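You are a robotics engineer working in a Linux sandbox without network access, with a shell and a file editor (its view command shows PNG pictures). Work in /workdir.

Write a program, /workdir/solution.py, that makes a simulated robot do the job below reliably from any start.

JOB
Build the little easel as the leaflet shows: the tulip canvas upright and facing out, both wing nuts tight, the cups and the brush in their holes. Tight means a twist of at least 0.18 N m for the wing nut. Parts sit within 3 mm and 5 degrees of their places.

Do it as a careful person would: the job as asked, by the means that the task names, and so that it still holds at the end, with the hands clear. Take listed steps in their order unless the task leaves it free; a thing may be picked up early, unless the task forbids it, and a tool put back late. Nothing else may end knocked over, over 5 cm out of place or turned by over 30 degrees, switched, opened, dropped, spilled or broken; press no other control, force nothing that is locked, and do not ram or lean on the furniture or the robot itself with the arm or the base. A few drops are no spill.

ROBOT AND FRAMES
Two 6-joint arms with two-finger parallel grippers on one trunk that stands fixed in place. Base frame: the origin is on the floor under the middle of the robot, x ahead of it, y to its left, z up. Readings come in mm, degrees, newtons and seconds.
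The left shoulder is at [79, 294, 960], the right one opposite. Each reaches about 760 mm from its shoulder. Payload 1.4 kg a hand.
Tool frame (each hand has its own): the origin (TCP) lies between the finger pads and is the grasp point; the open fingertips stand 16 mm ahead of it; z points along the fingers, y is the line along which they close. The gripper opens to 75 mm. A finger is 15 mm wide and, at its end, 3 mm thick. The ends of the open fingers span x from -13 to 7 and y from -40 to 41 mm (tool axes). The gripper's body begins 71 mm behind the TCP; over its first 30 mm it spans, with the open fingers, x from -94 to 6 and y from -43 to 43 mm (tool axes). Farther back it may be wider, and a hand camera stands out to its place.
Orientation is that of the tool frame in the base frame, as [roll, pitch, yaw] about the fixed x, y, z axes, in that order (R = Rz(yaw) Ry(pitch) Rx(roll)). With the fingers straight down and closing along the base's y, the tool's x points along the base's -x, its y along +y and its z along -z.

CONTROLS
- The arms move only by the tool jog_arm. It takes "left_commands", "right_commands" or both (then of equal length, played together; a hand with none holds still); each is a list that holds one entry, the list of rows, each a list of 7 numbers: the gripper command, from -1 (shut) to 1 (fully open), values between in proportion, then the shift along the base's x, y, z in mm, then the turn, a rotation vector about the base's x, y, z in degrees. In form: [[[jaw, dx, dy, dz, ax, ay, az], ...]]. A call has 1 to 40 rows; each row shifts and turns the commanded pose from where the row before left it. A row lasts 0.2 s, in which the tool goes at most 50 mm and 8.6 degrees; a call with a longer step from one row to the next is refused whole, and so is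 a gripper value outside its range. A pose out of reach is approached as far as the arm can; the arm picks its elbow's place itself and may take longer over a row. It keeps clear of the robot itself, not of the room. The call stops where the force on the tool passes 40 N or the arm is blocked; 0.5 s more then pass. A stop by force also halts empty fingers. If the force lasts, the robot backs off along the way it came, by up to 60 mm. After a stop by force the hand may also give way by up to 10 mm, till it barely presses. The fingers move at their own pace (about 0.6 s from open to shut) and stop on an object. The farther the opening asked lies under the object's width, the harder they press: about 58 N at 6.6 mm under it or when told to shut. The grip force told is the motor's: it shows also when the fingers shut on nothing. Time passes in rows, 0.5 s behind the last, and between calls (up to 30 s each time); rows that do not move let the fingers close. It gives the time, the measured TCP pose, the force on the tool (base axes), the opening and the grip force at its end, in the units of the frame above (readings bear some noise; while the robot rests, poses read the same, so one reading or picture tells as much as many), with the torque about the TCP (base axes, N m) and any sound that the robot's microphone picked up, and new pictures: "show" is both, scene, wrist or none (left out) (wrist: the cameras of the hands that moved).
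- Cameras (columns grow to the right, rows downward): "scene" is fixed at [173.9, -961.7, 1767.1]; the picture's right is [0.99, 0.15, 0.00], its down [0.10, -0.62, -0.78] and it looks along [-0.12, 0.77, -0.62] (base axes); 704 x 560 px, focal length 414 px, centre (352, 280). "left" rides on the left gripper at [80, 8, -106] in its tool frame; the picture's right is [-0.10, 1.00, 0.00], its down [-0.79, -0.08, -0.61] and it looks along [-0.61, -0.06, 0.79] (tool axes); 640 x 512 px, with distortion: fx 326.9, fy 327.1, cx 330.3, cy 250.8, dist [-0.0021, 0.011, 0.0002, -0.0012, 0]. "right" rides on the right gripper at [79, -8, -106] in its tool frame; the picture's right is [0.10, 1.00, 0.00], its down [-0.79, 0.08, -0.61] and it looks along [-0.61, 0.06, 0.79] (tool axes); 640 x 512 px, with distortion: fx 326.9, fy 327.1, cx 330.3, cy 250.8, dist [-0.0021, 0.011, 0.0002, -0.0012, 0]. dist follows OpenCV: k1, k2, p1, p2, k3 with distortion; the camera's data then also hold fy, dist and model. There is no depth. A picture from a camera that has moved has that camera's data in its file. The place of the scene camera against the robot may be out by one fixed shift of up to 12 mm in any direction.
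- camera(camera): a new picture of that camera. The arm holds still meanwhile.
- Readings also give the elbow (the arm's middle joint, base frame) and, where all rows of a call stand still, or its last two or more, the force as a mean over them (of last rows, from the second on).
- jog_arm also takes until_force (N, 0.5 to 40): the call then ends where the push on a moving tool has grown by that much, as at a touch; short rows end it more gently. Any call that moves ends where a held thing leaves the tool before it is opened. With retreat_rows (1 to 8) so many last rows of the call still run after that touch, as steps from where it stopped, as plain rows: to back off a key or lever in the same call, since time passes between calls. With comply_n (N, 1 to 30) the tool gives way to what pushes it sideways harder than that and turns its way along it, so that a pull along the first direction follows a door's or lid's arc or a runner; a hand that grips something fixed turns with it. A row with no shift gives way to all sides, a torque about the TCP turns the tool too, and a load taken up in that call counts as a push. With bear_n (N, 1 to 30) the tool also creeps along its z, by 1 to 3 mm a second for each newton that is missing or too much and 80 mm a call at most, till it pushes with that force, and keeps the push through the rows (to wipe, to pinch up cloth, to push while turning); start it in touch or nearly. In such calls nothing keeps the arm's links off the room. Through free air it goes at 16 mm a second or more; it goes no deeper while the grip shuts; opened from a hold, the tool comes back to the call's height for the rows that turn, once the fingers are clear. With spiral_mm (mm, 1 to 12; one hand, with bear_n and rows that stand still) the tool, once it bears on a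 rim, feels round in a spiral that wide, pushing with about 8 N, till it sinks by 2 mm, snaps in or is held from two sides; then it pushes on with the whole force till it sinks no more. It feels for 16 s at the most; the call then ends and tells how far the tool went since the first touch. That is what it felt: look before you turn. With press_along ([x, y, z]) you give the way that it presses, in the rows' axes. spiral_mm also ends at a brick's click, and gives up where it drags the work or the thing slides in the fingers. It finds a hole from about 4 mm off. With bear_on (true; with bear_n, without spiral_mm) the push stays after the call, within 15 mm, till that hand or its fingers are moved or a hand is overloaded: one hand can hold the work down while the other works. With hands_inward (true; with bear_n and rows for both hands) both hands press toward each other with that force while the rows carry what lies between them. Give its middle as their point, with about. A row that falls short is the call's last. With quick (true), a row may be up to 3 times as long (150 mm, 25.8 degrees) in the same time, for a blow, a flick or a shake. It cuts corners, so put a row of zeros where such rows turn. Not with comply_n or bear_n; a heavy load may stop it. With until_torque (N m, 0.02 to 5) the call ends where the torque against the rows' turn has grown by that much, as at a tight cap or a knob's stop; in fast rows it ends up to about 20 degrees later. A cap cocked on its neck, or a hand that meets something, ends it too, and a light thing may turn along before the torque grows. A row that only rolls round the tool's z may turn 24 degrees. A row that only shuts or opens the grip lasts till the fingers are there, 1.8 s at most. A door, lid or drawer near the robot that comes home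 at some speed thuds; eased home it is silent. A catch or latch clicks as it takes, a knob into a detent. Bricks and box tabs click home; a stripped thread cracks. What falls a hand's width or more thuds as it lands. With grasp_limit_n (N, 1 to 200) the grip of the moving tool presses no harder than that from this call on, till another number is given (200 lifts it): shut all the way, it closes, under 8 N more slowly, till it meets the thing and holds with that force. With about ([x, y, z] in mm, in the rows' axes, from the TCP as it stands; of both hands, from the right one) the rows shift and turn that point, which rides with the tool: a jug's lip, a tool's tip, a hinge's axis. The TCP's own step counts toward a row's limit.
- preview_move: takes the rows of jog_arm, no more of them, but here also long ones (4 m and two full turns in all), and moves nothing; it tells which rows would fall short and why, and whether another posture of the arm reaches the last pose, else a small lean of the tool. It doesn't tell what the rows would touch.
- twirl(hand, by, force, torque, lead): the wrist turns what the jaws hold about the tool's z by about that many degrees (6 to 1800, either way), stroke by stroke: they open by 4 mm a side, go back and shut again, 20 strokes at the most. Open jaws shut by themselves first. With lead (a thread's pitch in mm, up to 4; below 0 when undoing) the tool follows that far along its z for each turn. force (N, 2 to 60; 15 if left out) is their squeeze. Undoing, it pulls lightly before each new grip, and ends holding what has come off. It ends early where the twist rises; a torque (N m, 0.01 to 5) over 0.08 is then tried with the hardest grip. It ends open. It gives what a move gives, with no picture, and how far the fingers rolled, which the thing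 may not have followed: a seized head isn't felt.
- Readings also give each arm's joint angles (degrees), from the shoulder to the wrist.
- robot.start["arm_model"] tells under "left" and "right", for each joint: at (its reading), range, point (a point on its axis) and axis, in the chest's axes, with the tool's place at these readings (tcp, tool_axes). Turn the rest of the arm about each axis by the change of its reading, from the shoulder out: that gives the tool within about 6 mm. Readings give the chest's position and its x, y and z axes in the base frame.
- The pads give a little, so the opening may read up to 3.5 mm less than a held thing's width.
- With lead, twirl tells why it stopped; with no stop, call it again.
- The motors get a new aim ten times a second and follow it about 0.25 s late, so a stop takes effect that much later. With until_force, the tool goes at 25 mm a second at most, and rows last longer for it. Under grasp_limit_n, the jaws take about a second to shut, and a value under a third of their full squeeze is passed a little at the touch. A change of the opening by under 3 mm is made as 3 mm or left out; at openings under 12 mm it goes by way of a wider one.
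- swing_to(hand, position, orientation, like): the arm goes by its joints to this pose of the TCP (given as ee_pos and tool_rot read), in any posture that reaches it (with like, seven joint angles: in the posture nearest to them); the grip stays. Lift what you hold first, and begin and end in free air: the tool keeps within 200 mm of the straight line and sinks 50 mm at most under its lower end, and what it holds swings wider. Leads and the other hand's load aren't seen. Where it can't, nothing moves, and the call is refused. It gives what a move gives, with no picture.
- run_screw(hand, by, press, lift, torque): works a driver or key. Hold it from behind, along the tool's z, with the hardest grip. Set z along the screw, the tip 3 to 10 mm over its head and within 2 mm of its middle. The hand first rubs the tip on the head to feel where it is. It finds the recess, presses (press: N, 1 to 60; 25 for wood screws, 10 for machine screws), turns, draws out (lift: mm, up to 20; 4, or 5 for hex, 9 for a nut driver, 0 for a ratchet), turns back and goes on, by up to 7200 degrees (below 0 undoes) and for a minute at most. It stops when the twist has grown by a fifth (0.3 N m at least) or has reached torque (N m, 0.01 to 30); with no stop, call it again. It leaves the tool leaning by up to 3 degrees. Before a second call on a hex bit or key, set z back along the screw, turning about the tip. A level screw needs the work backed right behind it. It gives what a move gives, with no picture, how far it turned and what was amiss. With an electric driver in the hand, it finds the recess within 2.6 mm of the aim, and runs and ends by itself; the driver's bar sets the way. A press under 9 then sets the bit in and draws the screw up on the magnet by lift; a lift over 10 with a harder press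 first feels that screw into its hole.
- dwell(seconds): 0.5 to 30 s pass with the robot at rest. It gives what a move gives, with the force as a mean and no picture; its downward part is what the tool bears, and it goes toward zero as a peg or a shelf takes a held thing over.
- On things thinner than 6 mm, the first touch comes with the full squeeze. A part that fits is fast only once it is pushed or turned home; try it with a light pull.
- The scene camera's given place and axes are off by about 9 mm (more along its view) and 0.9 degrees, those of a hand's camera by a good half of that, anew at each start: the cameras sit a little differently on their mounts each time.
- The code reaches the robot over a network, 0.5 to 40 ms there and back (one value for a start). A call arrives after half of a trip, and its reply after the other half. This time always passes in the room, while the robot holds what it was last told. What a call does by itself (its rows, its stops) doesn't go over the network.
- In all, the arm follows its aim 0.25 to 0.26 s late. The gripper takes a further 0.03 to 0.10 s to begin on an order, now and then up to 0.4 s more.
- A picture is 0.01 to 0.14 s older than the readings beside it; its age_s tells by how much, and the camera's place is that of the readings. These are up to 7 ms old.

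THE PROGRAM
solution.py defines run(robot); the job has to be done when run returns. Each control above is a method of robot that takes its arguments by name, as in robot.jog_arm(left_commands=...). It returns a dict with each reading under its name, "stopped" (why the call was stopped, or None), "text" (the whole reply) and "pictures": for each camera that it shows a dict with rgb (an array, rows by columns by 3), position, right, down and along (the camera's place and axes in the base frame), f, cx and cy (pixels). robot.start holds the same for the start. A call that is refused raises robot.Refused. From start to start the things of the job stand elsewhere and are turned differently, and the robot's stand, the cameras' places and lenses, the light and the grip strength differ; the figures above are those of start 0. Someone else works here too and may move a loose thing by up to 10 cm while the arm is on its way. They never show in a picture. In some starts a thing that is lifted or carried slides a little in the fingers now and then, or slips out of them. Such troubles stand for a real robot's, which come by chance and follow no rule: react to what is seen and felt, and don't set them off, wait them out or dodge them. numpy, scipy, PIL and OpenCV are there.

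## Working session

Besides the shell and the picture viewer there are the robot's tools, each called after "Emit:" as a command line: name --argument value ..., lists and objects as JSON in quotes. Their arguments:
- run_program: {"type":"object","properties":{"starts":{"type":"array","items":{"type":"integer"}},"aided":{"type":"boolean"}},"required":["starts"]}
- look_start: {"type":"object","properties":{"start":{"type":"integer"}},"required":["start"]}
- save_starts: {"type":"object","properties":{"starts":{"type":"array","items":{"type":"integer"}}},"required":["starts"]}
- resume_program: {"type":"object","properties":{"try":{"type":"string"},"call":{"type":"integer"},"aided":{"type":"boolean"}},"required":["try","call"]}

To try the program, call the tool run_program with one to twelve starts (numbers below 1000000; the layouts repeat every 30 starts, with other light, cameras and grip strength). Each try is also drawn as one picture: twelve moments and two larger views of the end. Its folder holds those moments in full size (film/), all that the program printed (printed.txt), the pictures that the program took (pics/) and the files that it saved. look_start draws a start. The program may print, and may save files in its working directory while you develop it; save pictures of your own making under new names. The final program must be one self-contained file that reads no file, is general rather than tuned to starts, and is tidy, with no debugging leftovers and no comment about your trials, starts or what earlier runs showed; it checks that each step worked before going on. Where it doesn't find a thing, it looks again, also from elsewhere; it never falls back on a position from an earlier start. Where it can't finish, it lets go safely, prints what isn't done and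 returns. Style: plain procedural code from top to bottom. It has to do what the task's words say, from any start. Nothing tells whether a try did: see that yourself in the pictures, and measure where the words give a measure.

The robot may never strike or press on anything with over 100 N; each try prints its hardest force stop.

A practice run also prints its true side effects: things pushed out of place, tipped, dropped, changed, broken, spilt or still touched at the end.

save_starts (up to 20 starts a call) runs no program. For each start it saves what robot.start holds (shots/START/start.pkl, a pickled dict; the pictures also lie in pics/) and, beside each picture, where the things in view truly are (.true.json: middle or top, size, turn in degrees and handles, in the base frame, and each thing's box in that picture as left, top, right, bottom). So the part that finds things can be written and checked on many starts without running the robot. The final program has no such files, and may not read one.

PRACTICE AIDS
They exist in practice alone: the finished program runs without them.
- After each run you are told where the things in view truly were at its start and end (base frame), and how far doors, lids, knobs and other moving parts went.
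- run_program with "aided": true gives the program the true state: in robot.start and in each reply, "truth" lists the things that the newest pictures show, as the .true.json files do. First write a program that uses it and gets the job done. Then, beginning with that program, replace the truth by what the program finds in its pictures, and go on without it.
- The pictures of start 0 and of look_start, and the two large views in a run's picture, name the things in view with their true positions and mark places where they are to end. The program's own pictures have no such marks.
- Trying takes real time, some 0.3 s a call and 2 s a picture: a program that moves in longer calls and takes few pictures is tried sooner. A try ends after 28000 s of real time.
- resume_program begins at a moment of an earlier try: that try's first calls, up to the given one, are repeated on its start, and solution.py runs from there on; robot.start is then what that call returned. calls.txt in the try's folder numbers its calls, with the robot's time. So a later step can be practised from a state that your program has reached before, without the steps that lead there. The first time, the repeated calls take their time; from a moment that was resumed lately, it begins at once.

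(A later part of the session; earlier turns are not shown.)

```bash
cd /workdir && sed -n 1,300p src/work.py
```

```text
# ---------------------------------------------------------------- going places

def load_of(hand):
    held = S['held']
    if held is None or held['hand'] != hand:
        return None
    balls = fill(held['model'])
    return np.column_stack([apply(held['pose'], balls[:, :3]), balls[:, 3]])


def travel(hand, T, width=None):
    """Takes the tool to T on a way that is free of all that is known."""
    goal = solve_arm(hand, T)[0]
    load = load_of(hand)
    path = route(hand, angles(hand), goal, max(opening(hand), width or 0), obstacles(hand), load)
    if path is None:
        raise Trouble('no free way for the ' + hand + ' arm')
    S['goal'][hand], S['lag'][hand] = T, np.zeros(6)
    aims = in_rows(hand, beyond(hand, np.array(path)), (42, 7.5) if load is None else (30, 6))
    if len(aims) > 1:
        aims = np.concatenate([aims[:-1], between(aims[-2], aims[-1], 6)[[2, 4, 5]]])
    if not send(hand, aims, width):
        S['goal'][hand] = tool(hand)
        raise Trouble('the ' + hand + ' arm was stopped on its way')


def posture(hand, x, y, z, yaw, pitch):
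    """A tool pose given for the left hand, mirrored for the right one."""
    return shift(x, SIDE[hand] * y, z) @ rz(SIDE[hand] * yaw) @ ry(-pitch) @ frame(R=DOWN)


def park(hand):
    T = posture(hand, 250, 480, 1000, 30, 10)
    if norm(gap(tool(hand), T)[:3]) > 30:
        travel(hand, T, 75)


def effort(hand, poses, width, boxes, least=2.0):
    """How awkward it is to pass through poses (stations, candidates, 4, 4); infinite where it can't be done."""
    q, slack = solve_arm(hand, poses)
    slack = slack.min(0)
    cost = np.full(len(slack), np.inf)
    for some in np.array_split(np.nonzero(slack > 3)[0], len(slack) // 3000 + 1):
        if len(some):
            free = clearance(hand, q[:, some].reshape(-1, 6), width, boxes).reshape(len(q), -1).min(0)
            cost[some] = np.where(free > least, 8 / (slack[some] - 1) + 5 / np.maximum(free, 1), np.inf)
    return cost


# ---------------------------------------------------------------- looking closely

def firmness(pose, shifts, turns):
    """A prior in a model's own frame, from spreads along and about the axes that its pose is given in."""
    R = np.kron(np.eye(2), pose[:3, :3])
    return R.T @ np.diag(1 / np.square([*shifts, *turns])) @ R


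def in_front(view, name):
    """The other things, as they might hide this one in the view."""
    others = [(thing['model'], inv(view['pose']) @ thing['pose']) for key, thing in S['things'].items() if key != name]
    held, other = S['held'], OTHER[view['hand']]
    if held:
        others.append((held['model'], inv(view['pose']) @ tool(held['hand']) @ held['pose']))
    return others + [(bulky(round(opening(other)), other), inv(view['pose']) @ tool(other))]


def sight(view, name, reach=0, slack=4.0):
    """Fits a thing that rests on the table to the view, near where it was last seen."""
    thing, others = S['things'][name], in_front(view, name)
    prior = inv(view['pose']) @ thing['pose']
    start = best_shift(view, thing['model'], prior, reach, others) if reach else prior
    hold = firmness(thing['pose'], (slack, slack, 1.0), (0.3, 0.3, slack))
    result = fit(view, thing['model'], start, hold, others, (6, 4, 2.5, 1.5, 1, 0.8) if reach else (2.5, 1.5, 1, 0.8), prior)
    result['pose'] = view['pose'] @ result['C']
    log_fit(view, name, thing['model'], result, others, gap(thing['pose'], result['pose']))
    return result


def lookouts(hand, point, distance, boxes, count=500):
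    """Tool poses, in free air and within reach, from which the hand's camera sees the point."""
    chance = np.random.default_rng(len(S['sights']))
    heading = np.degrees(np.arctan2(point[1] - 300 * SIDE[hand], point[0] - 60))
    turn = rz(heading + chance.uniform(-110, 110, count)) @ ry(chance.uniform(-60, 20, count)) @ rx(chance.uniform(-30, 30, count))
    poses = frame(point) @ turn @ frame(R=DOWN) @ shift(0.37 * distance - 80, 0, 106 - 0.93 * distance)
    return poses[np.isfinite(effort(hand, poses[None], 75, boxes, 25)) & (poses[:, 2, 3] > TABLE + 80)]


def study_base(hand, count):
    """Looks at the base from postures unlike those before, which teaches the arm's errors."""
    for _ in range(count):
        poses = lookouts(hand, S['things']['base']['pose'][:3, 3], 250, obstacles(hand))
        if len(poses) == 0:
            return
        before = np.array([np.zeros(6)] + [s['q'] for s in S['sights'] if s['hand'] == hand])
        travel(hand, poses[norm(solve_arm(hand, poses)[0][:, None] - before).min(1).argmax()], 75)
        view = look(hand)
        result = fit(view, BASE, best_shift(view, BASE, inv(view['pose']) @ S['marks'][-1], 25), [15, 15, 15, 4, 4, 4],
                     in_front(view, 'base'), (6, 4, 2.5, 1.5, 1, 0.8))
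        log_fit(view, 'study', BASE, result, (), gap(S['marks'][-1], view['pose'] @ result['C']))
        if result['support'] > 0.75 and result['count'] > 100:
            note_sight(view, result, len(S['marks']) - 1)
            calibrate()
            S['things']['base']['pose'] = S['marks'][-1]


# ---------------------------------------------------------------- choosing a grip

def grip_poses(kind):
    return np.array([grip['pose'] for grip in KINDS[kind]['grips']])


def wide(kind, askew=0.0):
    """The opening with which the fingers come down on a part, when turned askew to it by so many degrees."""
    a = np.radians(abs(askew))
    return (KINDS[kind]['grips'][0]['width'] + 24 * np.sin(a)) / np.cos(a) + (13 if kind == 'base' else 16 - 8 * (a > 0))


def pick_costs(hand, name, poses, askew=0.0, skip=()):
    """For each pose of the part and each grip: the least cost of taking it so, and the tool's pose for that."""
    kind = S['things'][name]['kind']
    G, same = grip_poses(kind), KINDS[kind]['same']
    T = poses[:, None, None] @ same[:, None] @ G
    pads = apply(T, PAD[:3, 3])
    T = frame(pads) @ rz(askew) @ frame(-pads) @ T
    lifts = shift(z=np.array([0, 20, HOVER]))
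    cost = np.full(T.shape[:3], np.inf)
    some = (T[..., 2, 2] < -0.4) & (np.abs(T[..., 2, 1]) < 0.2) & (wide(kind, askew) <= 75)
    cost[some] = effort(hand, lifts[:, None] @ T[some], wide(kind, askew), scenery([name, *skip]))
    best = cost.argmin(1)
    index = np.arange(len(poses))[:, None], best, np.arange(len(G))
    return cost[index], T[index]


def place_costs(hand, step, skip):
    """For each grip: the least cost of putting the part in its place with it, and the part's goal in the base for that."""
    kind = step['kind']
    G, width = grip_poses(kind), KINDS[kind]['grips'][0]['width']
    goals = step['goal'] @ (spins(rz, 15) if kind == 'nut' else KINDS[kind]['same'])
    stations = [shift(z=3) if kind == 'washer' else np.eye(4)] + [frame(step['out'] * step['lead'] * f) for f in (0.3, 0.6, 1)]
    stations = S['things']['base']['pose'] @ np.array(stations + [frame(step['hover'])])
    T = stations[:, None, None] @ goals[:, None] @ G
    cost = effort(hand, T.reshape(len(stations), -1, 4, 4), min(width + 8, 75), scenery(skip), 1.2).reshape(T.shape[1:3])
    return cost.min(0), goals[cost.argmin(0)]


def own_costs(kind):
    """The grips' own costs; infinite for those in which the hand would meet the part itself."""
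    balls = np.vstack([hand_balls(round(wide(kind))), [87, 0, -115, 24]])
    free = room(apply(grip_poses(kind), balls[:, :3]), balls[:, 3], boxes_of(KINDS[kind]['model'], np.eye(4)))
    return np.array([grip['cost'] for grip in KINDS[kind]['grips']]) + np.where(free > 2, 0, np.inf)


def free_spots(name, keep_off=(), count=240):
    """Poses in which the part could rest on the table with room about it."""
    thing = S['things'][name]
    rest, balls = KINDS[thing['kind']]['rest'], fill(thing['model'], 30)
    rest = frame(-apply(rest, balls[:, :3].mean(0)) * [1, 1, 0]) @ rest
    chance = np.random.default_rng(len(S['placed']))
    x, y, yaw = chance.uniform([240, -520, 0], [520, 520, 360], (3000, 3)).T
    poses = shift(x, y, TABLE) @ rz(yaw) @ rest
    centres = apply(poses, balls[:, :3])
    near, low, high = S['table']
    inside = ((centres[..., :2] > [near + 35, low + 35]).all(-1) & (centres[..., 1] < high - 35)).all(1)
    free = room(centres, balls[:, 3], scenery([name]) + list(keep_off), 45) * inside
    order = np.argsort(-free, kind='stable')[:count]
    return poses[order[free[order] > 8]]


def next_move(name, step, skip=(), keep_off=()):
    """The cheapest next move of the part: into the easel, or to a spot on the table from which it gets there.

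    Without a step the part is only put out of the way, clear of the boxes keep_off.
    """
    thing = S['things'][name]
    kind = thing['kind']
    own = own_costs(kind)

    def both(function, *arguments):
        return [np.array(part) for part in zip(*[function(hand, *arguments) for hand in SIDE])]

    def move(cost, T, askew=0.0, **target):
        side, grip = np.unravel_index(cost.argmin(), cost.shape)
        return dict(name=name, cost=cost.min(), hand=list(SIDE)[side], grip=KINDS[kind]['grips'][grip], T=T[side, 0, grip], askew=askew,
                    **{key: value[side, grip] for key, value in target.items()})

    take, T = both(pick_costs, name, thing['pose'][None], 0.0, skip)
    moves = []
    if step:
        finish, goals = both(place_costs, step, [name, *skip])
        moves.append(move(take[:, 0] + own + finish, T, goal=goals))
        if moves[0]['cost'] < 5 or np.isinf(finish + own).all():
            return moves[0]
    spots = free_spots(name, keep_off)
    at_spot, tools = both(pick_costs, name, spots)
    at_spot, rest = at_spot + own, np.zeros(len(spots))
    if step:
        for _ in range(3):
            rest = (at_spot + finish[:, None]).min((0, 2)) + 3
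            finish = np.minimum(finish, (at_spot + rest[:, None]).min(1))
    onward = at_spot + rest[:, None]
    spot = np.take_along_axis(tools, onward.argmin(1)[:, None, :, None, None], 1)[:, 0] @ inv(grip_poses(kind))
    moves.append(move(take[:, 0] + onward.min(1), T, spot=spot))
    for askew in (8, -8, 16, -16, 25, -25, 35, -35, 45, -45):
        if min(m['cost'] for m in moves) > 9 + abs(askew) / 8:
            take, T = both(pick_costs, name, thing['pose'][None], askew, skip)
            moves.append(move(take[:, 0] + onward.min(1) + 2 + abs(askew) / 8, T, askew, spot=spot))
    return min(moves, key=lambda m: m['cost'])


HOVER = 45.0


# ---------------------------------------------------------------- taking and putting

def retreat(hand, distance=HOVER):
    """Draws the open hand straight back to where it has most room."""
    T, boxes = tool(hand), obstacles(hand)
    ways = unit([UP, UP - T[:3, 2], -T[:3, 2], -T[:3, 2] * [1, 1, 0.2]])
    q, slack = solve_arm(hand, frame(ways * np.linspace(0.15, 1, 6)[:, None, None] * distance) @ T)
    free = clearance(hand, q.reshape(-1, 6), opening(hand), boxes).reshape(6, -1)
    score = np.minimum(free.min(0), 3) * 10 + free[-1] + 10 * np.minimum(slack.min(0), 0)
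    S['goal'][hand] = T
    glide(hand, frame(ways[score.argmax()] * distance) @ T, 8)


def pick(move):
    """Takes a part as planned, after a close look at it."""
    hand, name, T, grip = (move[key] for key in ('hand', 'name', 'T', 'grip'))
    thing = S['things'][name]
    kind = KINDS[thing['kind']]
    park(OTHER[hand])
    travel(hand, shift(z=HOVER) @ T, 75)
    result = sight(look(hand), name, 14)
    if result['support'] < 0.6:
        raise Trouble('the ' + name + ' is not where it was')
    slid = gap(thing['pose'], result['pose'])
    T = nudged(thing['pose'], [*slid[:2], slid[5]]) @ inv(thing['pose']) @ T
    T = shift(z=slid[2]) @ T
    thing['pose'] = nudged(thing['pose'], [*slid[:2], slid[5]])
    glide(hand, shift(z=22) @ T, width=wide(thing['kind'], move['askew']))
    settle(hand, shift(z=6) @ T, PAD[:3, 3], 1.2, tries=3)
    settle(hand, T, PAD[:3, 3], 0.8, tries=2)
    set_grip(hand, 0, 2, grasp_limit_n=kind.get('force', 200))
    log('gripped', name, opening(hand), S['now'][hand + '_gripper_force'], off_by(hand, T, PAD[:3, 3]))
    if not -4.5 < opening(hand) - grip['width'] < 2:
        set_grip(hand, wide(thing['kind'], move['askew']))
        retreat(hand)
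        raise Trouble('the fingers missed the ' + name)
    pose = inv(grip['pose'])
    slid = gap(pose @ frame(kind['middle']), inv(tool(hand)) @ T @ pose @ frame(kind['middle'])) * [1, 0, 1, 0, 1, 0]
    pose = frame(apply(pose, kind['middle']) + slid[:3], rot(slid[3:]) @ pose[:3, :3]) @ inv(frame(kind['middle']))
    S['held'] = dict(S['things'].pop(name), name=name, hand=hand, pose=pose, taken=pose, width=opening(hand), weight=kind['weight'])
    glide(hand, shift(z=HOVER) @ T, 8)


def let_go(hand):
    held, S['held'] = S['held'], None
    drive(hand, [S['goal'][hand]] * 3, width=min(held['width'] + 10, 75))
    return held


def lowest(model, pose):
    return min(apply(pose, body['corners'])[:, 2].min() for body in model['solids'])


def put_down(hand, pose):
    """Sets the held part down on the table at pose."""
    T = pose @ inv(S['held']['pose'])
    travel(hand, shift(z=HOVER) @ T)
    settle(hand, shift(z=6) @ T, PAD[:3, 3], 1.5, tries=2)
    glide(hand, shift(z=-1) @ T, 3)
    held = let_go(hand)
    S['things'][held['name']] = {'kind': held['kind'], 'model': held['model'], 'pose': pose}
    retreat(hand)


def easel_parts(step):
    """The models, in the base's frame, of what the step's part fits into and of the rest of the easel."""
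    members = {'base': (BASE, np.eye(4)), **S['placed']}
    mates = [name for name, (model, pose) in members.items() if name.split()[0] == step['mate']
             and (step['mate'] != 'upright' or pose[0, 3] * step['goal'][0, 3] >= 0)]
    rest = [member for name, member in members.items() if name not in mates]
    return joined(*[members[name] for name in mates]), {'solids': joined(*rest)['solids'] if rest else []}


def around(view, step, mate, rest):
    """What may hide the held part and what may hide its mate, placed in the view."""
    held, back = S['held'], inv(view['pose'])
    hand, W = back @ tool(held['hand']), back @ S['things']['base']['pose']
    others = [(thing['model'], back @ thing['pose']) for name, thing in S['things'].items()
              if name != 'base' and norm(thing['pose'][:2, 3] - S['things']['base']['pose'][:2, 3]) < 330] + [(rest, W)]
    if view['hand'] != held['hand']:
        others.append((bulky(round(opening(held['hand'])), held['hand']), hand))
    return others + [(mate, W)], others + [(held['model'], hand @ held['pose'])]


def slop(C, point):
    """The spread, in a model's frame, that a fit has beyond its own reckoning: most along the line of sight."""
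```

```bash
cd /workdir && sed -n 300,560p src/work.py
```

```text
    """The spread, in a model's frame, that a fit has beyond its own reckoning: most along the line of sight."""
    line = (inv(C)[:3, 3] - point) * 0.008
    spread = np.diag(np.square([0.1] * 3 + [0.15] * 3))
    spread[:3, :3] += np.outer(line, line)
    return spread


def edge_info(view, model, C, others):
    points, tangents, _ = contour(view, model, C, others)
    if len(points) < 8:
        return np.zeros((6, 6))
    J = slope(view, C, points, image_edges(view, C, points, tangents)[1])
    return J.T @ J / 4


def watch(step, goal, poses):
    """Takes the free hand to where its camera best sees the held part meet its place."""
    held, W = S['held'], S['things']['base']['pose']
    hand, mate, rest = OTHER[held['hand']], *easel_parts(step)
    tips = np.array(step['tips'], float)
    point = apply(W @ frame(step['out'] * step['lead']) @ goal, tips.mean(0))
    boxes = obstacles(hand)
    for T in poses:
        boxes += arm_boxes(held['hand'], solve_arm(held['hand'], T)[0], 75, load_of(held['hand']))
    options = np.concatenate([lookouts(hand, point, distance, boxes)[:25] for distance in (200, 250, 310)])
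    part = tool(held['hand']) @ held['pose']
    own = unit((inv(part) @ camera_pose(held['hand'], angles(held['hand'])))[:3, 3] - tips.mean(0))
    known = np.diag(1 / np.square([2.0] * 6))
    known[:3, :3] += (np.eye(3) - np.outer(own, own)) / 0.6 ** 2
    across = np.eye(3) - np.outer(step['out'], step['out']) * 0.8
    doubts = []
    for T in options:
        view = dict(S['blank'][hand], pose=T @ S['mount'][hand])
        for_part, for_mate = around(view, step, mate, rest)
        C, E, X = inv(view['pose']) @ part, inv(view['pose']) @ W, adjoint(inv(part) @ W)
        spread = X @ np.linalg.inv(edge_info(view, mate, E, for_mate) + EASEL_KNOWN) @ X.T + slop(C, tips.mean(0))
        info = edge_info(view, held['model'], C, for_part)
        spread = np.linalg.inv(known + np.linalg.solve(np.eye(6) + info @ spread, info))
        at_tips = [across @ goal[:3, :3] @ adjoint(frame(-tip))[:3] for tip in tips]
        doubts.append(np.sqrt(max(np.trace(A @ spread @ A.T) for A in at_tips)))
    for k in np.argsort(doubts)[:4]:
        try:
            travel(hand, options[k], 75)
            log('watch', len(options), np.sort(doubts)[[0, len(doubts) // 2]], options[k][:3, 3])
            return [hand]
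        except Trouble:
            continue
    return []


def see_easel(view, reach=5):
    """Fits the easel as it stands so far to the view."""
    base, others = S['things']['base'], in_front(view, 'base')
    prior = inv(view['pose']) @ base['pose']
    start = best_shift(view, base['model'], prior, reach, others)
    result = fit(view, base['model'], start, [6, 6, 1.5, 0.3, 0.3, 2], others, (4, 2.5, 1.5, 1, 0.8), prior)
    result['pose'] = view['pose'] @ result['C']
    log_fit(view, 'easel', base['model'], result, others, gap(base['pose'], result['pose']))
    return result


def follow_easel(results):
    """Notes where the easel has been pushed to, if it has."""
    base = S['things']['base']
    good = [r for r in results if r['support'] > 0.55 and r['count'] > 60]
    if good:
        moved = np.average([gap(base['pose'], r['pose'])[[0, 1, 5]] for r in good], 0, [r['count'] ** 2 for r in good])
        if norm(moved[:2]) > 2.5 or abs(moved[2]) > 0.6:
            log('easel moved', moved)
            base['pose'] = nudged(base['pose'], moved)
    return len(good) > 0


def known_about(T, shifts, turns):
    """A prior in a model's frame, from spreads along and about the axes of a frame T in it."""
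    back = adjoint(inv(T))
    return back.T @ np.diag(1 / np.square([*shifts, *turns])) @ back


def evidence(result, prior, hold, spread):
    """What a fit's edges alone tell about the change from its prior, given a further spread: a weight and a pull."""
    damp = np.linalg.inv(np.eye(6) + result['info'] @ spread) * (result['support'] > 0.45)
    return damp @ result['info'], damp @ (result['info'] + hold) @ untwist(inv(prior) @ result['C'])


def see_held(view, others):
    """Fits the held part in its own hand's view, and follows it if it has slid between the pads."""
    held = S['held']
    to_camera = inv(view['pose']) @ tool(held['hand'])
    prior, pads = to_camera @ held['taken'], inv(held['taken']) @ PAD
    hold = known_about(pads, (1, 0.25, 1), (0.4, 0.7, 0.4))
    result = fit(view, held['model'], prior, hold, others, (2.5, 1.5, 1, 0.8))
    if result['support'] < (0.5 if result['count'] < 80 else 0.75):
        loose = known_about(pads, (4, 0.4, 4), (0.7, 6, 0.7))
        starts = [prior @ pads @ shift(x, 0, z) @ ry(turn) @ inv(pads) for x, z, turn in SLIDES]
        best = max((fit(view, held['model'], start, loose, others, prior=prior) for start in starts), key=lambda r: r['support'])
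        if best['support'] > max(result['support'] + 0.15, 0.65):
            log('slid in the hand', result['support'], best['support'], untwist(inv(prior @ pads) @ best['C'] @ pads))
            prior, hold, held['taken'] = best['C'], hold / 4, inv(to_camera) @ best['C']
            result = fit(view, held['model'], prior, hold, others, (1.5, 1, 0.8))
    log_fit(view, 'held ' + held['name'], held['model'], result, others, untwist(inv(prior @ pads) @ result['C'] @ pads))
    return hold, *evidence(result, prior, hold, slop(prior, pads[:3, 3]))


SLIDES = [(0, 0, 0), (0, 0, 4), (4, 0, 0), (-4, 0, 0), (0, 0, 6), (0, 0, -6), (0, 0, 13), (0, 0, -13)]


def line_up(step, hands):
    """Measures how the held part stands to its place in the easel, with the cameras of these hands, its own first.

    Two small errors are weighed, both in the part's frame: of the hand against the easel, and of the part in the hand.
    """
    held, views = S['held'], [look(hand) for hand in hands]
    wholes = [see_easel(view) for view in views]
    if not follow_easel(wholes):
        raise Trouble('the easel is not where it was')
    W, tip = S['things']['base']['pose'], np.mean(step['tips'], 0)
    mate, rest = easel_parts(step)
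    hold, weight, own_pull = see_held(views[0], around(views[0], step, mate, rest)[0])
    X = inv(W) @ tool(held['hand']) @ held['taken']
    total, pull, both = np.zeros((12, 12)), np.concatenate([np.zeros(6), own_pull]), np.hstack([np.eye(6)] * 2)
    total[:6, :6], total[6:, 6:] = known_about(inv(held['taken']), (2.5, 2.5, 2.5), (0.5, 0.5, 0.5)), hold + weight
    for view, whole in zip(views, wholes):
        for_part, for_mate = around(view, step, mate, rest)
        prior = inv(view['pose']) @ W
        easel = fit(view, mate, whole['C'] if whole['support'] > 0.55 else prior, EASEL_KNOWN, for_mate, (2.5, 1.5, 1, 0.8), prior)
        log_fit(view, 'mate', mate, easel, for_mate, untwist(inv(prior) @ easel['C']))
        if view is views[0]:
            weight, more = evidence(easel, prior, EASEL_KNOWN, slop(prior, apply(X, tip)))
            total[:6, :6] += adjoint(X).T @ weight @ adjoint(X)
            pull[:6] -= adjoint(X).T @ more
        elif easel['support'] > 0.45:
            so_far, A = both @ np.linalg.solve(total, pull), adjoint(inv(X))
            spread = A @ np.linalg.inv(easel['info'] + EASEL_KNOWN) @ A.T + slop(easel['C'] @ X, tip)
            hold = np.linalg.inv(both @ np.linalg.solve(total, both.T) + spread) / 2
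            prior = easel['C'] @ X @ twist(so_far)
            part = fit(view, held['model'], prior, hold, for_part, (3, 2, 1.5, 1, 0.8))
            log_fit(view, held['name'], held['model'], part, for_part, untwist(inv(prior) @ part['C']))
            weight, more = evidence(part, prior, hold, spread)
            total += both.T @ weight @ both
            pull += both.T @ (more + weight @ so_far)
    change = np.linalg.solve(total, pull)
    log('line_up', change, np.sqrt(np.diag(both @ np.linalg.solve(total, both.T))))
    held['pose'] = held['taken'] @ twist(both @ change)


EASEL_KNOWN = np.diag(1 / np.square([1.5, 1.5, 1.0, 0.3, 0.3, 0.5]))


def ramp(keys):
    """Rows between key rows; the first number of a key tells how many rows lead to it."""
    keys = np.array(keys, float)
    return np.concatenate([keys[:1, 1:]] + [np.linspace(a[1:], b[1:], int(b[0]) + 1)[1:] for a, b in zip(keys, keys[1:])])


def leaning(step, goal, signs):
    """The tool's poses, forces and bearing points that work a part in: it lands leaning, so that one edge dips into the
    hole, slides till that edge meets the hole's wall, and is then set straight."""
    held, W = S['held'], S['things']['base']['pose']
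    out = W[:3, :3] @ step['out']
    u, v = signs[0] * W[:3, 0], signs[1] * np.cross(out, W[:3, 0])
    mouth = frame(out * step['lead']) @ W @ goal @ inv(held['pose'])
    tips = apply(held['pose'], np.array(step['tips'], float))
    first = tips[(apply(mouth, tips) @ u).argmax()]
    lean, swing = (5.0, 0.0) if len(tips) == 1 else (3.0, 1.3)
    # rows, lean to u and to v, swing of the far tip, slide along u and v, height, force along u and v, press, way to the middle
    k = ramp([(0, lean, 5, -swing, -2.2, -2.2, 5, 0, 0, 0, 0), (4, lean, 5, -swing, -2.2, -2.2, -1.5, 0, 0, 0, 0),
              (2, lean, 5, -swing, -2.2, -2.2, -1.5, 0, 0, 1, 0), (6, lean, 5, -swing, 1.2, 1.2, -1.5, 0.7, 0.7, 1, 0),
              (2, lean, 5, -swing, 1.2, 1.2, -3, 0.7, 0.7, 1.2, 0), (5, 0, 5, -swing, 0, 1.2, -4, 0, 0.7, 1.2, 1),
              (5, 0, 5, swing, 0, 1.2, -4, 0, 0.7, 1.2, 1), (5, 0, 0, 0, 0, 0, -5, 0, 0, 1.5, 1),
              (2, 0.7, 0, 0, 0, 0, -5, 0, 0, 1.8, 1), (2, -0.7, -1, 0, 0, 0, -5, 0, 0, 1.8, 1), (2, 0, 0, 0, 0, 0, -5, 0, 0, 1.8, 1)])
    k[:, 5] = np.maximum(k[:, 5], -0.9 / stiffness(held['hand'], mouth, first, out))
    u2, v2, pivot = step['sense'] * u, step['sense'] * v, apply(mouth, first)
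    turns = rot(k[:, :3] @ [np.cross(out, u), np.cross(out, v), np.cross(v2, u)])
    poses = frame(pivot + k[:, 3:6] @ [u2, v2, out], turns) @ frame(-pivot) @ mouth
    return poses, k[:, 6:9] @ [u2, v2, -out], first + k[:, 9:] * (tips.mean(0) - first)


def height_of(step, goal):
    """How far the held part's tips still are from home, the farthest of them."""
    held, W = S['held'], S['things']['base']['pose']
    tips = np.array(step['tips'], float)
    return ((apply(inv(W) @ tool(held['hand']) @ held['pose'], tips) - apply(goal, tips)) @ step['out']).max()


def way_in(step, goal, height):
    """The tool's pose with the held part so high over its home."""
    return S['things']['base']['pose'] @ frame(step['out'] * height) @ goal @ inv(S['held']['pose'])


def enter(step, goal, hands):
    """Works the held part into the mouth of its place."""
    held, lead = S['held'], step['lead']
    hand, out = held['hand'], S['things']['base']['pose'][:3, :3] @ step['out']
    strokes = np.array([leaning(step, goal, signs)[0][[0, 6, 14, 24]] for signs in step['leans']])
    q, slack = solve_arm(hand, strokes)
    free = clearance(hand, q.reshape(-1, 6), opening(hand), obstacles(hand)).reshape(slack.shape)
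    ease = np.minimum(slack.min(1), 6) + np.minimum(free.min(1), 3) * 2
    order = [int(k) for k in np.argsort(-ease) if ease[k] > min(ease.max() - 2, 4)]
    log('leans', slack.min(1), free.min(1), order)
    for attempt in range(8):
        settle(hand, way_in(step, goal, lead + 6), apply(held['pose'], np.mean(step['tips'], 0)), 1.5, out, 2)
        line_up(step, hands)
        poses, forces, points = leaning(step, goal, step['leans'][order[attempt % len(order)]])
        settle(hand, poses[0], points[0], 1.0, out, 3)
        drive(hand, poses[1:], forces[1:], points[1:])
        log('entered?', attempt, height_of(step, goal) - lead, off_by(hand, poses[-1], points[-1]))
        if height_of(step, goal) < lead - 3.2:
            return
        drive(hand, [tool(hand)] * 2)
    raise Trouble('the ' + held['name'] + ' did not go in')


def press_home(step, goal):
    """Pushes the entered part home, harder and with a wiggle where it sticks."""
    held, W = S['held'], S['things']['base']['pose']
    hand, out, tip = held['hand'], W[:3, :3] @ step['out'], apply(held['pose'], np.mean(step['tips'], 0))
    S['goal'][hand] = way_in(step, goal, max(min(height_of(step, goal), step['lead'] - 5), 0))
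    glide(hand, way_in(step, goal, -1), 6, push=-out * min(step['force'], default=0) / 2, point=tip)
    log('home?', height_of(step, goal), off_by(hand, way_in(step, goal, 0), tip))
    T = way_in(step, goal, 0)
    turns = rot(np.array([(1, 0), (0, 1), (-1, 0), (0, -1), (0, 0), (0, 0)]) @ [W[:3, 0], np.cross(out, W[:3, 0])] * 0.8)
    for force in step['force']:
        drive(hand, frame(apply(T, tip), turns) @ frame(-apply(T, tip)) @ T, -out * force, tip, (6, 2))
        log('pushed', force, height_of(step, goal), off_by(hand, T, tip), gap(T, tool(hand))[3:], S['now'][hand + '_force'])
        if height_of(step, goal) < 0.8:
            break
    drive(hand, [T] * 2, pace=(6, 2))
    log('eased', height_of(step, goal), off_by(hand, T, tip))


def bring(step, goal):
    """Takes the held part to just before its place, and the other hand to where it can watch. Gives the hands that see it."""
    hand = S['held']['hand']
    travel(hand, S['things']['base']['pose'] @ frame(step['hover']) @ goal @ inv(S['held']['pose']))
    hands = [hand] + watch(step, goal, [way_in(step, goal, 0), way_in(step, goal, step['lead'])])
    line_up(step, hands)
    return hands


def add_to_easel(name, model, goal):
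    S['placed'][name] = (model, goal)
    S['things']['base']['model'] = joined((BASE, np.eye(4)), *S['placed'].values())


def step(kind, mate, place, lead, hover, tips=((0, 0, 0),), out=UP, force=(2.5, 5, 10), sense=1, leans=((1, 1), (1, -1), (-1, -1), (-1, 1))):
    return dict(kind=kind, mate=mate, goal=shift(*place), lead=lead, hover=np.array(hover, float), tips=tips, out=np.array(out, float),
                force=force, sense=sense, leans=leans)


ENDS = [(x, 0, 0) for x in POSTS]
STEPS = ([step('upright', 'base', (x, 35, 0), 18, (0, 0, 48), [(0, 0, -18)]) for x in POSTS[::-1]]
         + [step('peg', 'upright', (x, 27.2, 22), 20, (0, -42, 18), [(0, 20, 0)], (0, -1, 0), (1.5, 3)) for x in POSTS]
         + [step('ledge', 'upright', (0, 35, 29), 131, (0, 0, 178), ENDS, sense=-1),
            step('canvas', 'ledge', (0, 16.3, 42), 13, (0, -22, 42), ENDS, leans=((1, -1), (-1, -1))),
            step('clamp', 'upright', (0, 35, 132), 28, (0, 0, 75), ENDS, sense=-1),
            step('crossbar', 'upright', (0, 35, 160), 23, (0, 0, 48), ENDS, sense=-1)]
         + [step('washer', 'upright', (x, 35, 175), 8, (0, 0, 33), force=(), sense=-1) for x in POSTS]
         + [step('nut', 'upright', (x, 35, 174), 9, (0, 0, 34), sense=-1) for x in POSTS]
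         + [step('cup', 'base', (x, -50, -16), 16, (0, 0, 45)) for x in (-45, 45)] + [step('brush', 'base', (103, -48, -16), 16, (0, 0, 45))])
```

```bash
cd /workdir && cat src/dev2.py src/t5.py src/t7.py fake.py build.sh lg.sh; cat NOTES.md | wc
```

```text
TRUE={'easel base':('base',(0,0,-13)),'easel upright':('upright',(0,0,82.5)),'ledge peg':('peg',(0,-1,0)),'canvas ledge':('ledge',(0,-10.25,13)),'tulip canvas':('canvas',(0,0,45)),
'canvas clamp':('clamp',(0,-14.6,6)),'easel crossbar':('crossbar',(0,0,6)),'washer':('washer',(0,0,1)),'wing nut':('nut',(0,0,8)),'dipper cup':('cup',(0,0,21)),'red paintbrush':('brush',(0,0,65))}
def things_from_truth(tr):
    out={}
    for t in tr:
        if t['name'] not in TRUE: continue
        kind,c=TRUE[t['name']]; P=shift(*t['centre'])@rz(t['yaw'])@(ry(90) if kind=='upright' else np.eye(4))@inv(frame(c))
        name=kind if kind not in('upright','peg','washer','nut','cup') else kind+(' 2' if kind+' 1' in out else ' 1')
        out[name]=dict(kind=kind,model=KINDS[kind]['model'],pose=P)
    b,c=out['brush']['pose'][:3,3],out['canvas']['pose'][:3,3]
    out['rack']=dict(kind='rack',model=RACK,pose=shift(b[0],b[1],TABLE)); out['stand']=dict(kind='stand',model=STAND,pose=shift(c[0],c[1],TABLE)@rz(-90))
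    out['leaflet']=dict(kind='leaflet',model=shape(10,block(-5,100,-230,230,0,80),block(40,200,-230,230,80,170),block(90,200,-230,230,170,270)),pose=shift(b[0]+105,b[1]+230,TABLE))
    S['table']=(b[0]-348,b[1]-400,b[1]+800)
    return out
SURVEY = [(400, 370, 1020, 5, 25), (300, 330, 1000, 0, 0), (300, 200, 990, -90, 0), (330, 110, 1000, -80, 22), (400, 110, 1020, -15, 25), (310, 100, 990, -20, 0)]
def survey_truth():
    tr={}; views=[]
    for t in S['robot'].start['truth']: tr[t['name'],tuple(t['centre'])]=t
    park('right')
    for h in SIDE:
        park(h); find_camera(h)
        for p in SURVEY:
            travel(h,posture(h,*p)); views.append(look(h))
            for t in D['truth']: tr[t['name'],tuple(t['centre'])]=t
        park(h)
    S['things']=things_from_truth(tr.values()); S['marks']=[S['things']['base']['pose']]; log(list(S['things']))
    for rnd in range(2):
        S['sights']=[]
        for v in views:
            v['pose']=camera_pose(v['hand'],v['q']); C=inv(v['pose'])@S['marks'][0]
            if rnd==0: C=best_shift(v,BASE,C,45)
            r=fit(v,BASE,C,[30,30,30,8,8,8],widths=(8,6,4,2.5,1.5,1,.8))
            if r['support']>.75 and r['count']>100: note_sight(v,r,0)
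        calibrate()
    for h in SIDE: study_base(h,3); park(h)
    d=S['marks'][0]@inv(things_from_truth(tr.values())['base']['pose']); log('frame',gap(things_from_truth(tr.values())['base']['pose'],S['marks'][0]))
    S['d']=d
    for n,t in S['things'].items():
        if n!='base': t['pose']=d@t['pose']
def refresh(name):
    h='left' if S['things'][name]['pose'][1,3]>0 else 'right'; tr=S['robot'].camera(camera='scene')['truth']; look(h); tr=tr+D['truth']; D['n']+=1
    kind=S['things'][name]['kind']; best=None
    for t in tr:
        if t['name'] in TRUE and TRUE[t['name']][0]==kind:
            P=S['d']@shift(*t['centre'])@rz(t['yaw'])@(ry(90) if kind=='upright' else np.eye(4))@inv(frame(TRUE[t['name']][1]))
            if P[2,3]<765 and all(norm(P[:3,3]-o['pose'][:3,3])>12 for n,o in S['things'].items() if n!=name and o['kind']==kind): best=P
    log('refresh',name,best is not None)
    if best is not None: S['things'][name]['pose']=best
def do_step(st,place=None):
    names=[n for n,t in S['things'].items() if t['kind']==st['kind']]
    for tries in range(5):
        m=min([next_move(n,st) for n in names],key=lambda m:m['cost']); names=[m['name']]; h=m['hand']
        log('=== MOVE',m['name'],h,m['cost'],m['askew'],'goal' in m)
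        if np.isinf(m['cost']): raise Trouble('no plan')
        try: pick(m)
        except Trouble as e: log('TROUBLE',e); set_grip(h,75); retreat(h); refresh(m['name']); continue
        if 'goal' in m:
            hands=bring(st,m['goal']); checkpoint(goal=m['goal'],hands=hands)
            if place: return place(st,m['goal'],hands)
            return finish(st,m['goal'],hands)
        put_down(h,m['spot'])
    raise Trouble('gave up')
def finish(st,goal,hands):
    h=hands[0]; enter(st,goal,hands); press_home(st,goal); held=let_go(h); add_to_easel(held['name'],held['model'],goal); retreat(h)
    look(OTHER[h]); log_truth(held['name']); park(h); checkpoint()
def run(robot):
    begin(robot); survey_truth(); checkpoint()
    try:
        for st in STEPS[:10]: do_step(st)
    except Trouble as e: print('trouble',e); log('TROUBLE',e)
    print('calls',D['n'],'cpu',time.process_time()-D['t0'])
def run(robot):
    e=restore_at(robot,'023',161); st=STEPS[2]; goal=e['goal']; hands=e['hands']
    h=hands[0]; held=S['held']; W=S['things']['base']['pose']; out=W[:3,:3]@st['out']
    def rep(tag):
        line_up(st,hands); X=inv(S['things']['base']['pose'])@tool(h)@held['pose']; log(tag,'tip',apply(X,(0,20,0))-apply(goal,(0,0,0)),'felt',felt(h,tip)[:3],S['now'][h+'_force'],[(t['centre'],t['yaw'],t['tilt']) for t in D['truth'] if t['name'] in('easel base','ledge peg') and t['centre'][2]>750 or t['name']=='easel upright' and t['centre'][1]>0])
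    tip=apply(held['pose'],(0,20,0)); rep('start')
    for f,amp in ((2,2),(2,4),(3,4),(3,4),(4,4),(4,4),(5,4),(5,4)):
        T=way_in(st,goal,height_of(st,goal)-1); a=np.arange(1,25)*np.pi/6
        turns=rot(np.stack([np.cos(a),np.sin(a)],1)@[W[:3,0],np.cross(out,W[:3,0])]*amp*np.sin(np.linspace(.2,3.1415,24))[:,None]**.5)
        drive(h,frame(apply(T,tip),turns)@frame(-apply(T,tip))@T,-out*f,tip); rep('wiggle %d %d'%(f,amp))
# offline kinematic stand-in, for planner tests
import sys,os,glob,time,pickle,json
os.chdir('/workdir')
FILES=['kin','vis','models','parts','devlog','ctl','plan','find','work','job','dev2']
for f in FILES:
    if os.path.exists(f'src/{f}.py'): exec(compile(open(f'src/{f}.py').read(),f'src/{f}.py','exec'))
from tools_m import *
VERB=[0]
def log(*a):
    if VERB[0]: print(*[round(float(x),2) if isinstance(x,(float,np.floating)) else x for x in a])
def log_call(*a): D['n']+=1
def log_fit(*a): pass
def log_truth(*a): pass
def checkpoint(**k): pass
class Fake:
    def __init__(s,now): s.now=dict(now,stopped=None,text=''); s.start=s.now; s.width=0
    def jog_arm(s,**kw):
        s.now=dict(s.now)
        for h in SIDE:
            if h+'_commands' not in kw: continue
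            T=S['aim'][h].copy()
            for r in kw[h+'_commands'][0]:
                assert norm(np.array(r[1:4]))<=50 and norm(np.array(r[4:]))<=8.6,r
                T=frame(T[:3,3]+r[1:4],rot(r[4:])@T[:3,:3]); s.now['time']+=.2
            s.now[h+'_ee_pos']=T[:3,3].tolist(); s.now[h+'_tool_rot']=Rotation.from_matrix(T[:3,:3]).as_euler('xyz',degrees=True).tolist()
            s.now[h+'_opening']=max((r[0]+1)*37.5,s.width if r[0]==-1 else 0); s.now['time']+=.5
        return s.now
def look(hand):
    D['v']+=1; q=angles(hand); return dict(S['blank'][hand],hand=hand,q=q,opening=opening(hand),pose=camera_pose(hand,q),n=0)
def sight(view,name,*a,**k):
    S['robot'].width=KINDS[S['things'][name]['kind']]['grips'][0]['width']-.7; return dict(support=1,count=200,pose=S['things'][name]['pose'])
def sight_held(view,*a,**k): return dict(support=1,count=200,pose=S['held']['pose'])
def line_up(step,hands): D['v']+=len(hands); return 2
def resume(path):
    e=restore(None,path); S['robot']=Fake(S['now']); S['now']=S['robot'].now; return e
#!/bin/bash
cd /workdir/src; cat kin.py vis.py models.py parts.py devlog.py ctl.py plan.py work.py "$@" > ../solution.py
cd ..; python lint.py
#!/bin/bash
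for d in runs/$1*; do echo "## $d"; grep -v "fit \|calibrate\|mount\|settle\|line_up\|leans\|watch\|frame\|eased\|gripped\|'base'" $d/log.txt | cut -c1-${2:-150}; done
     25     508    3101
```

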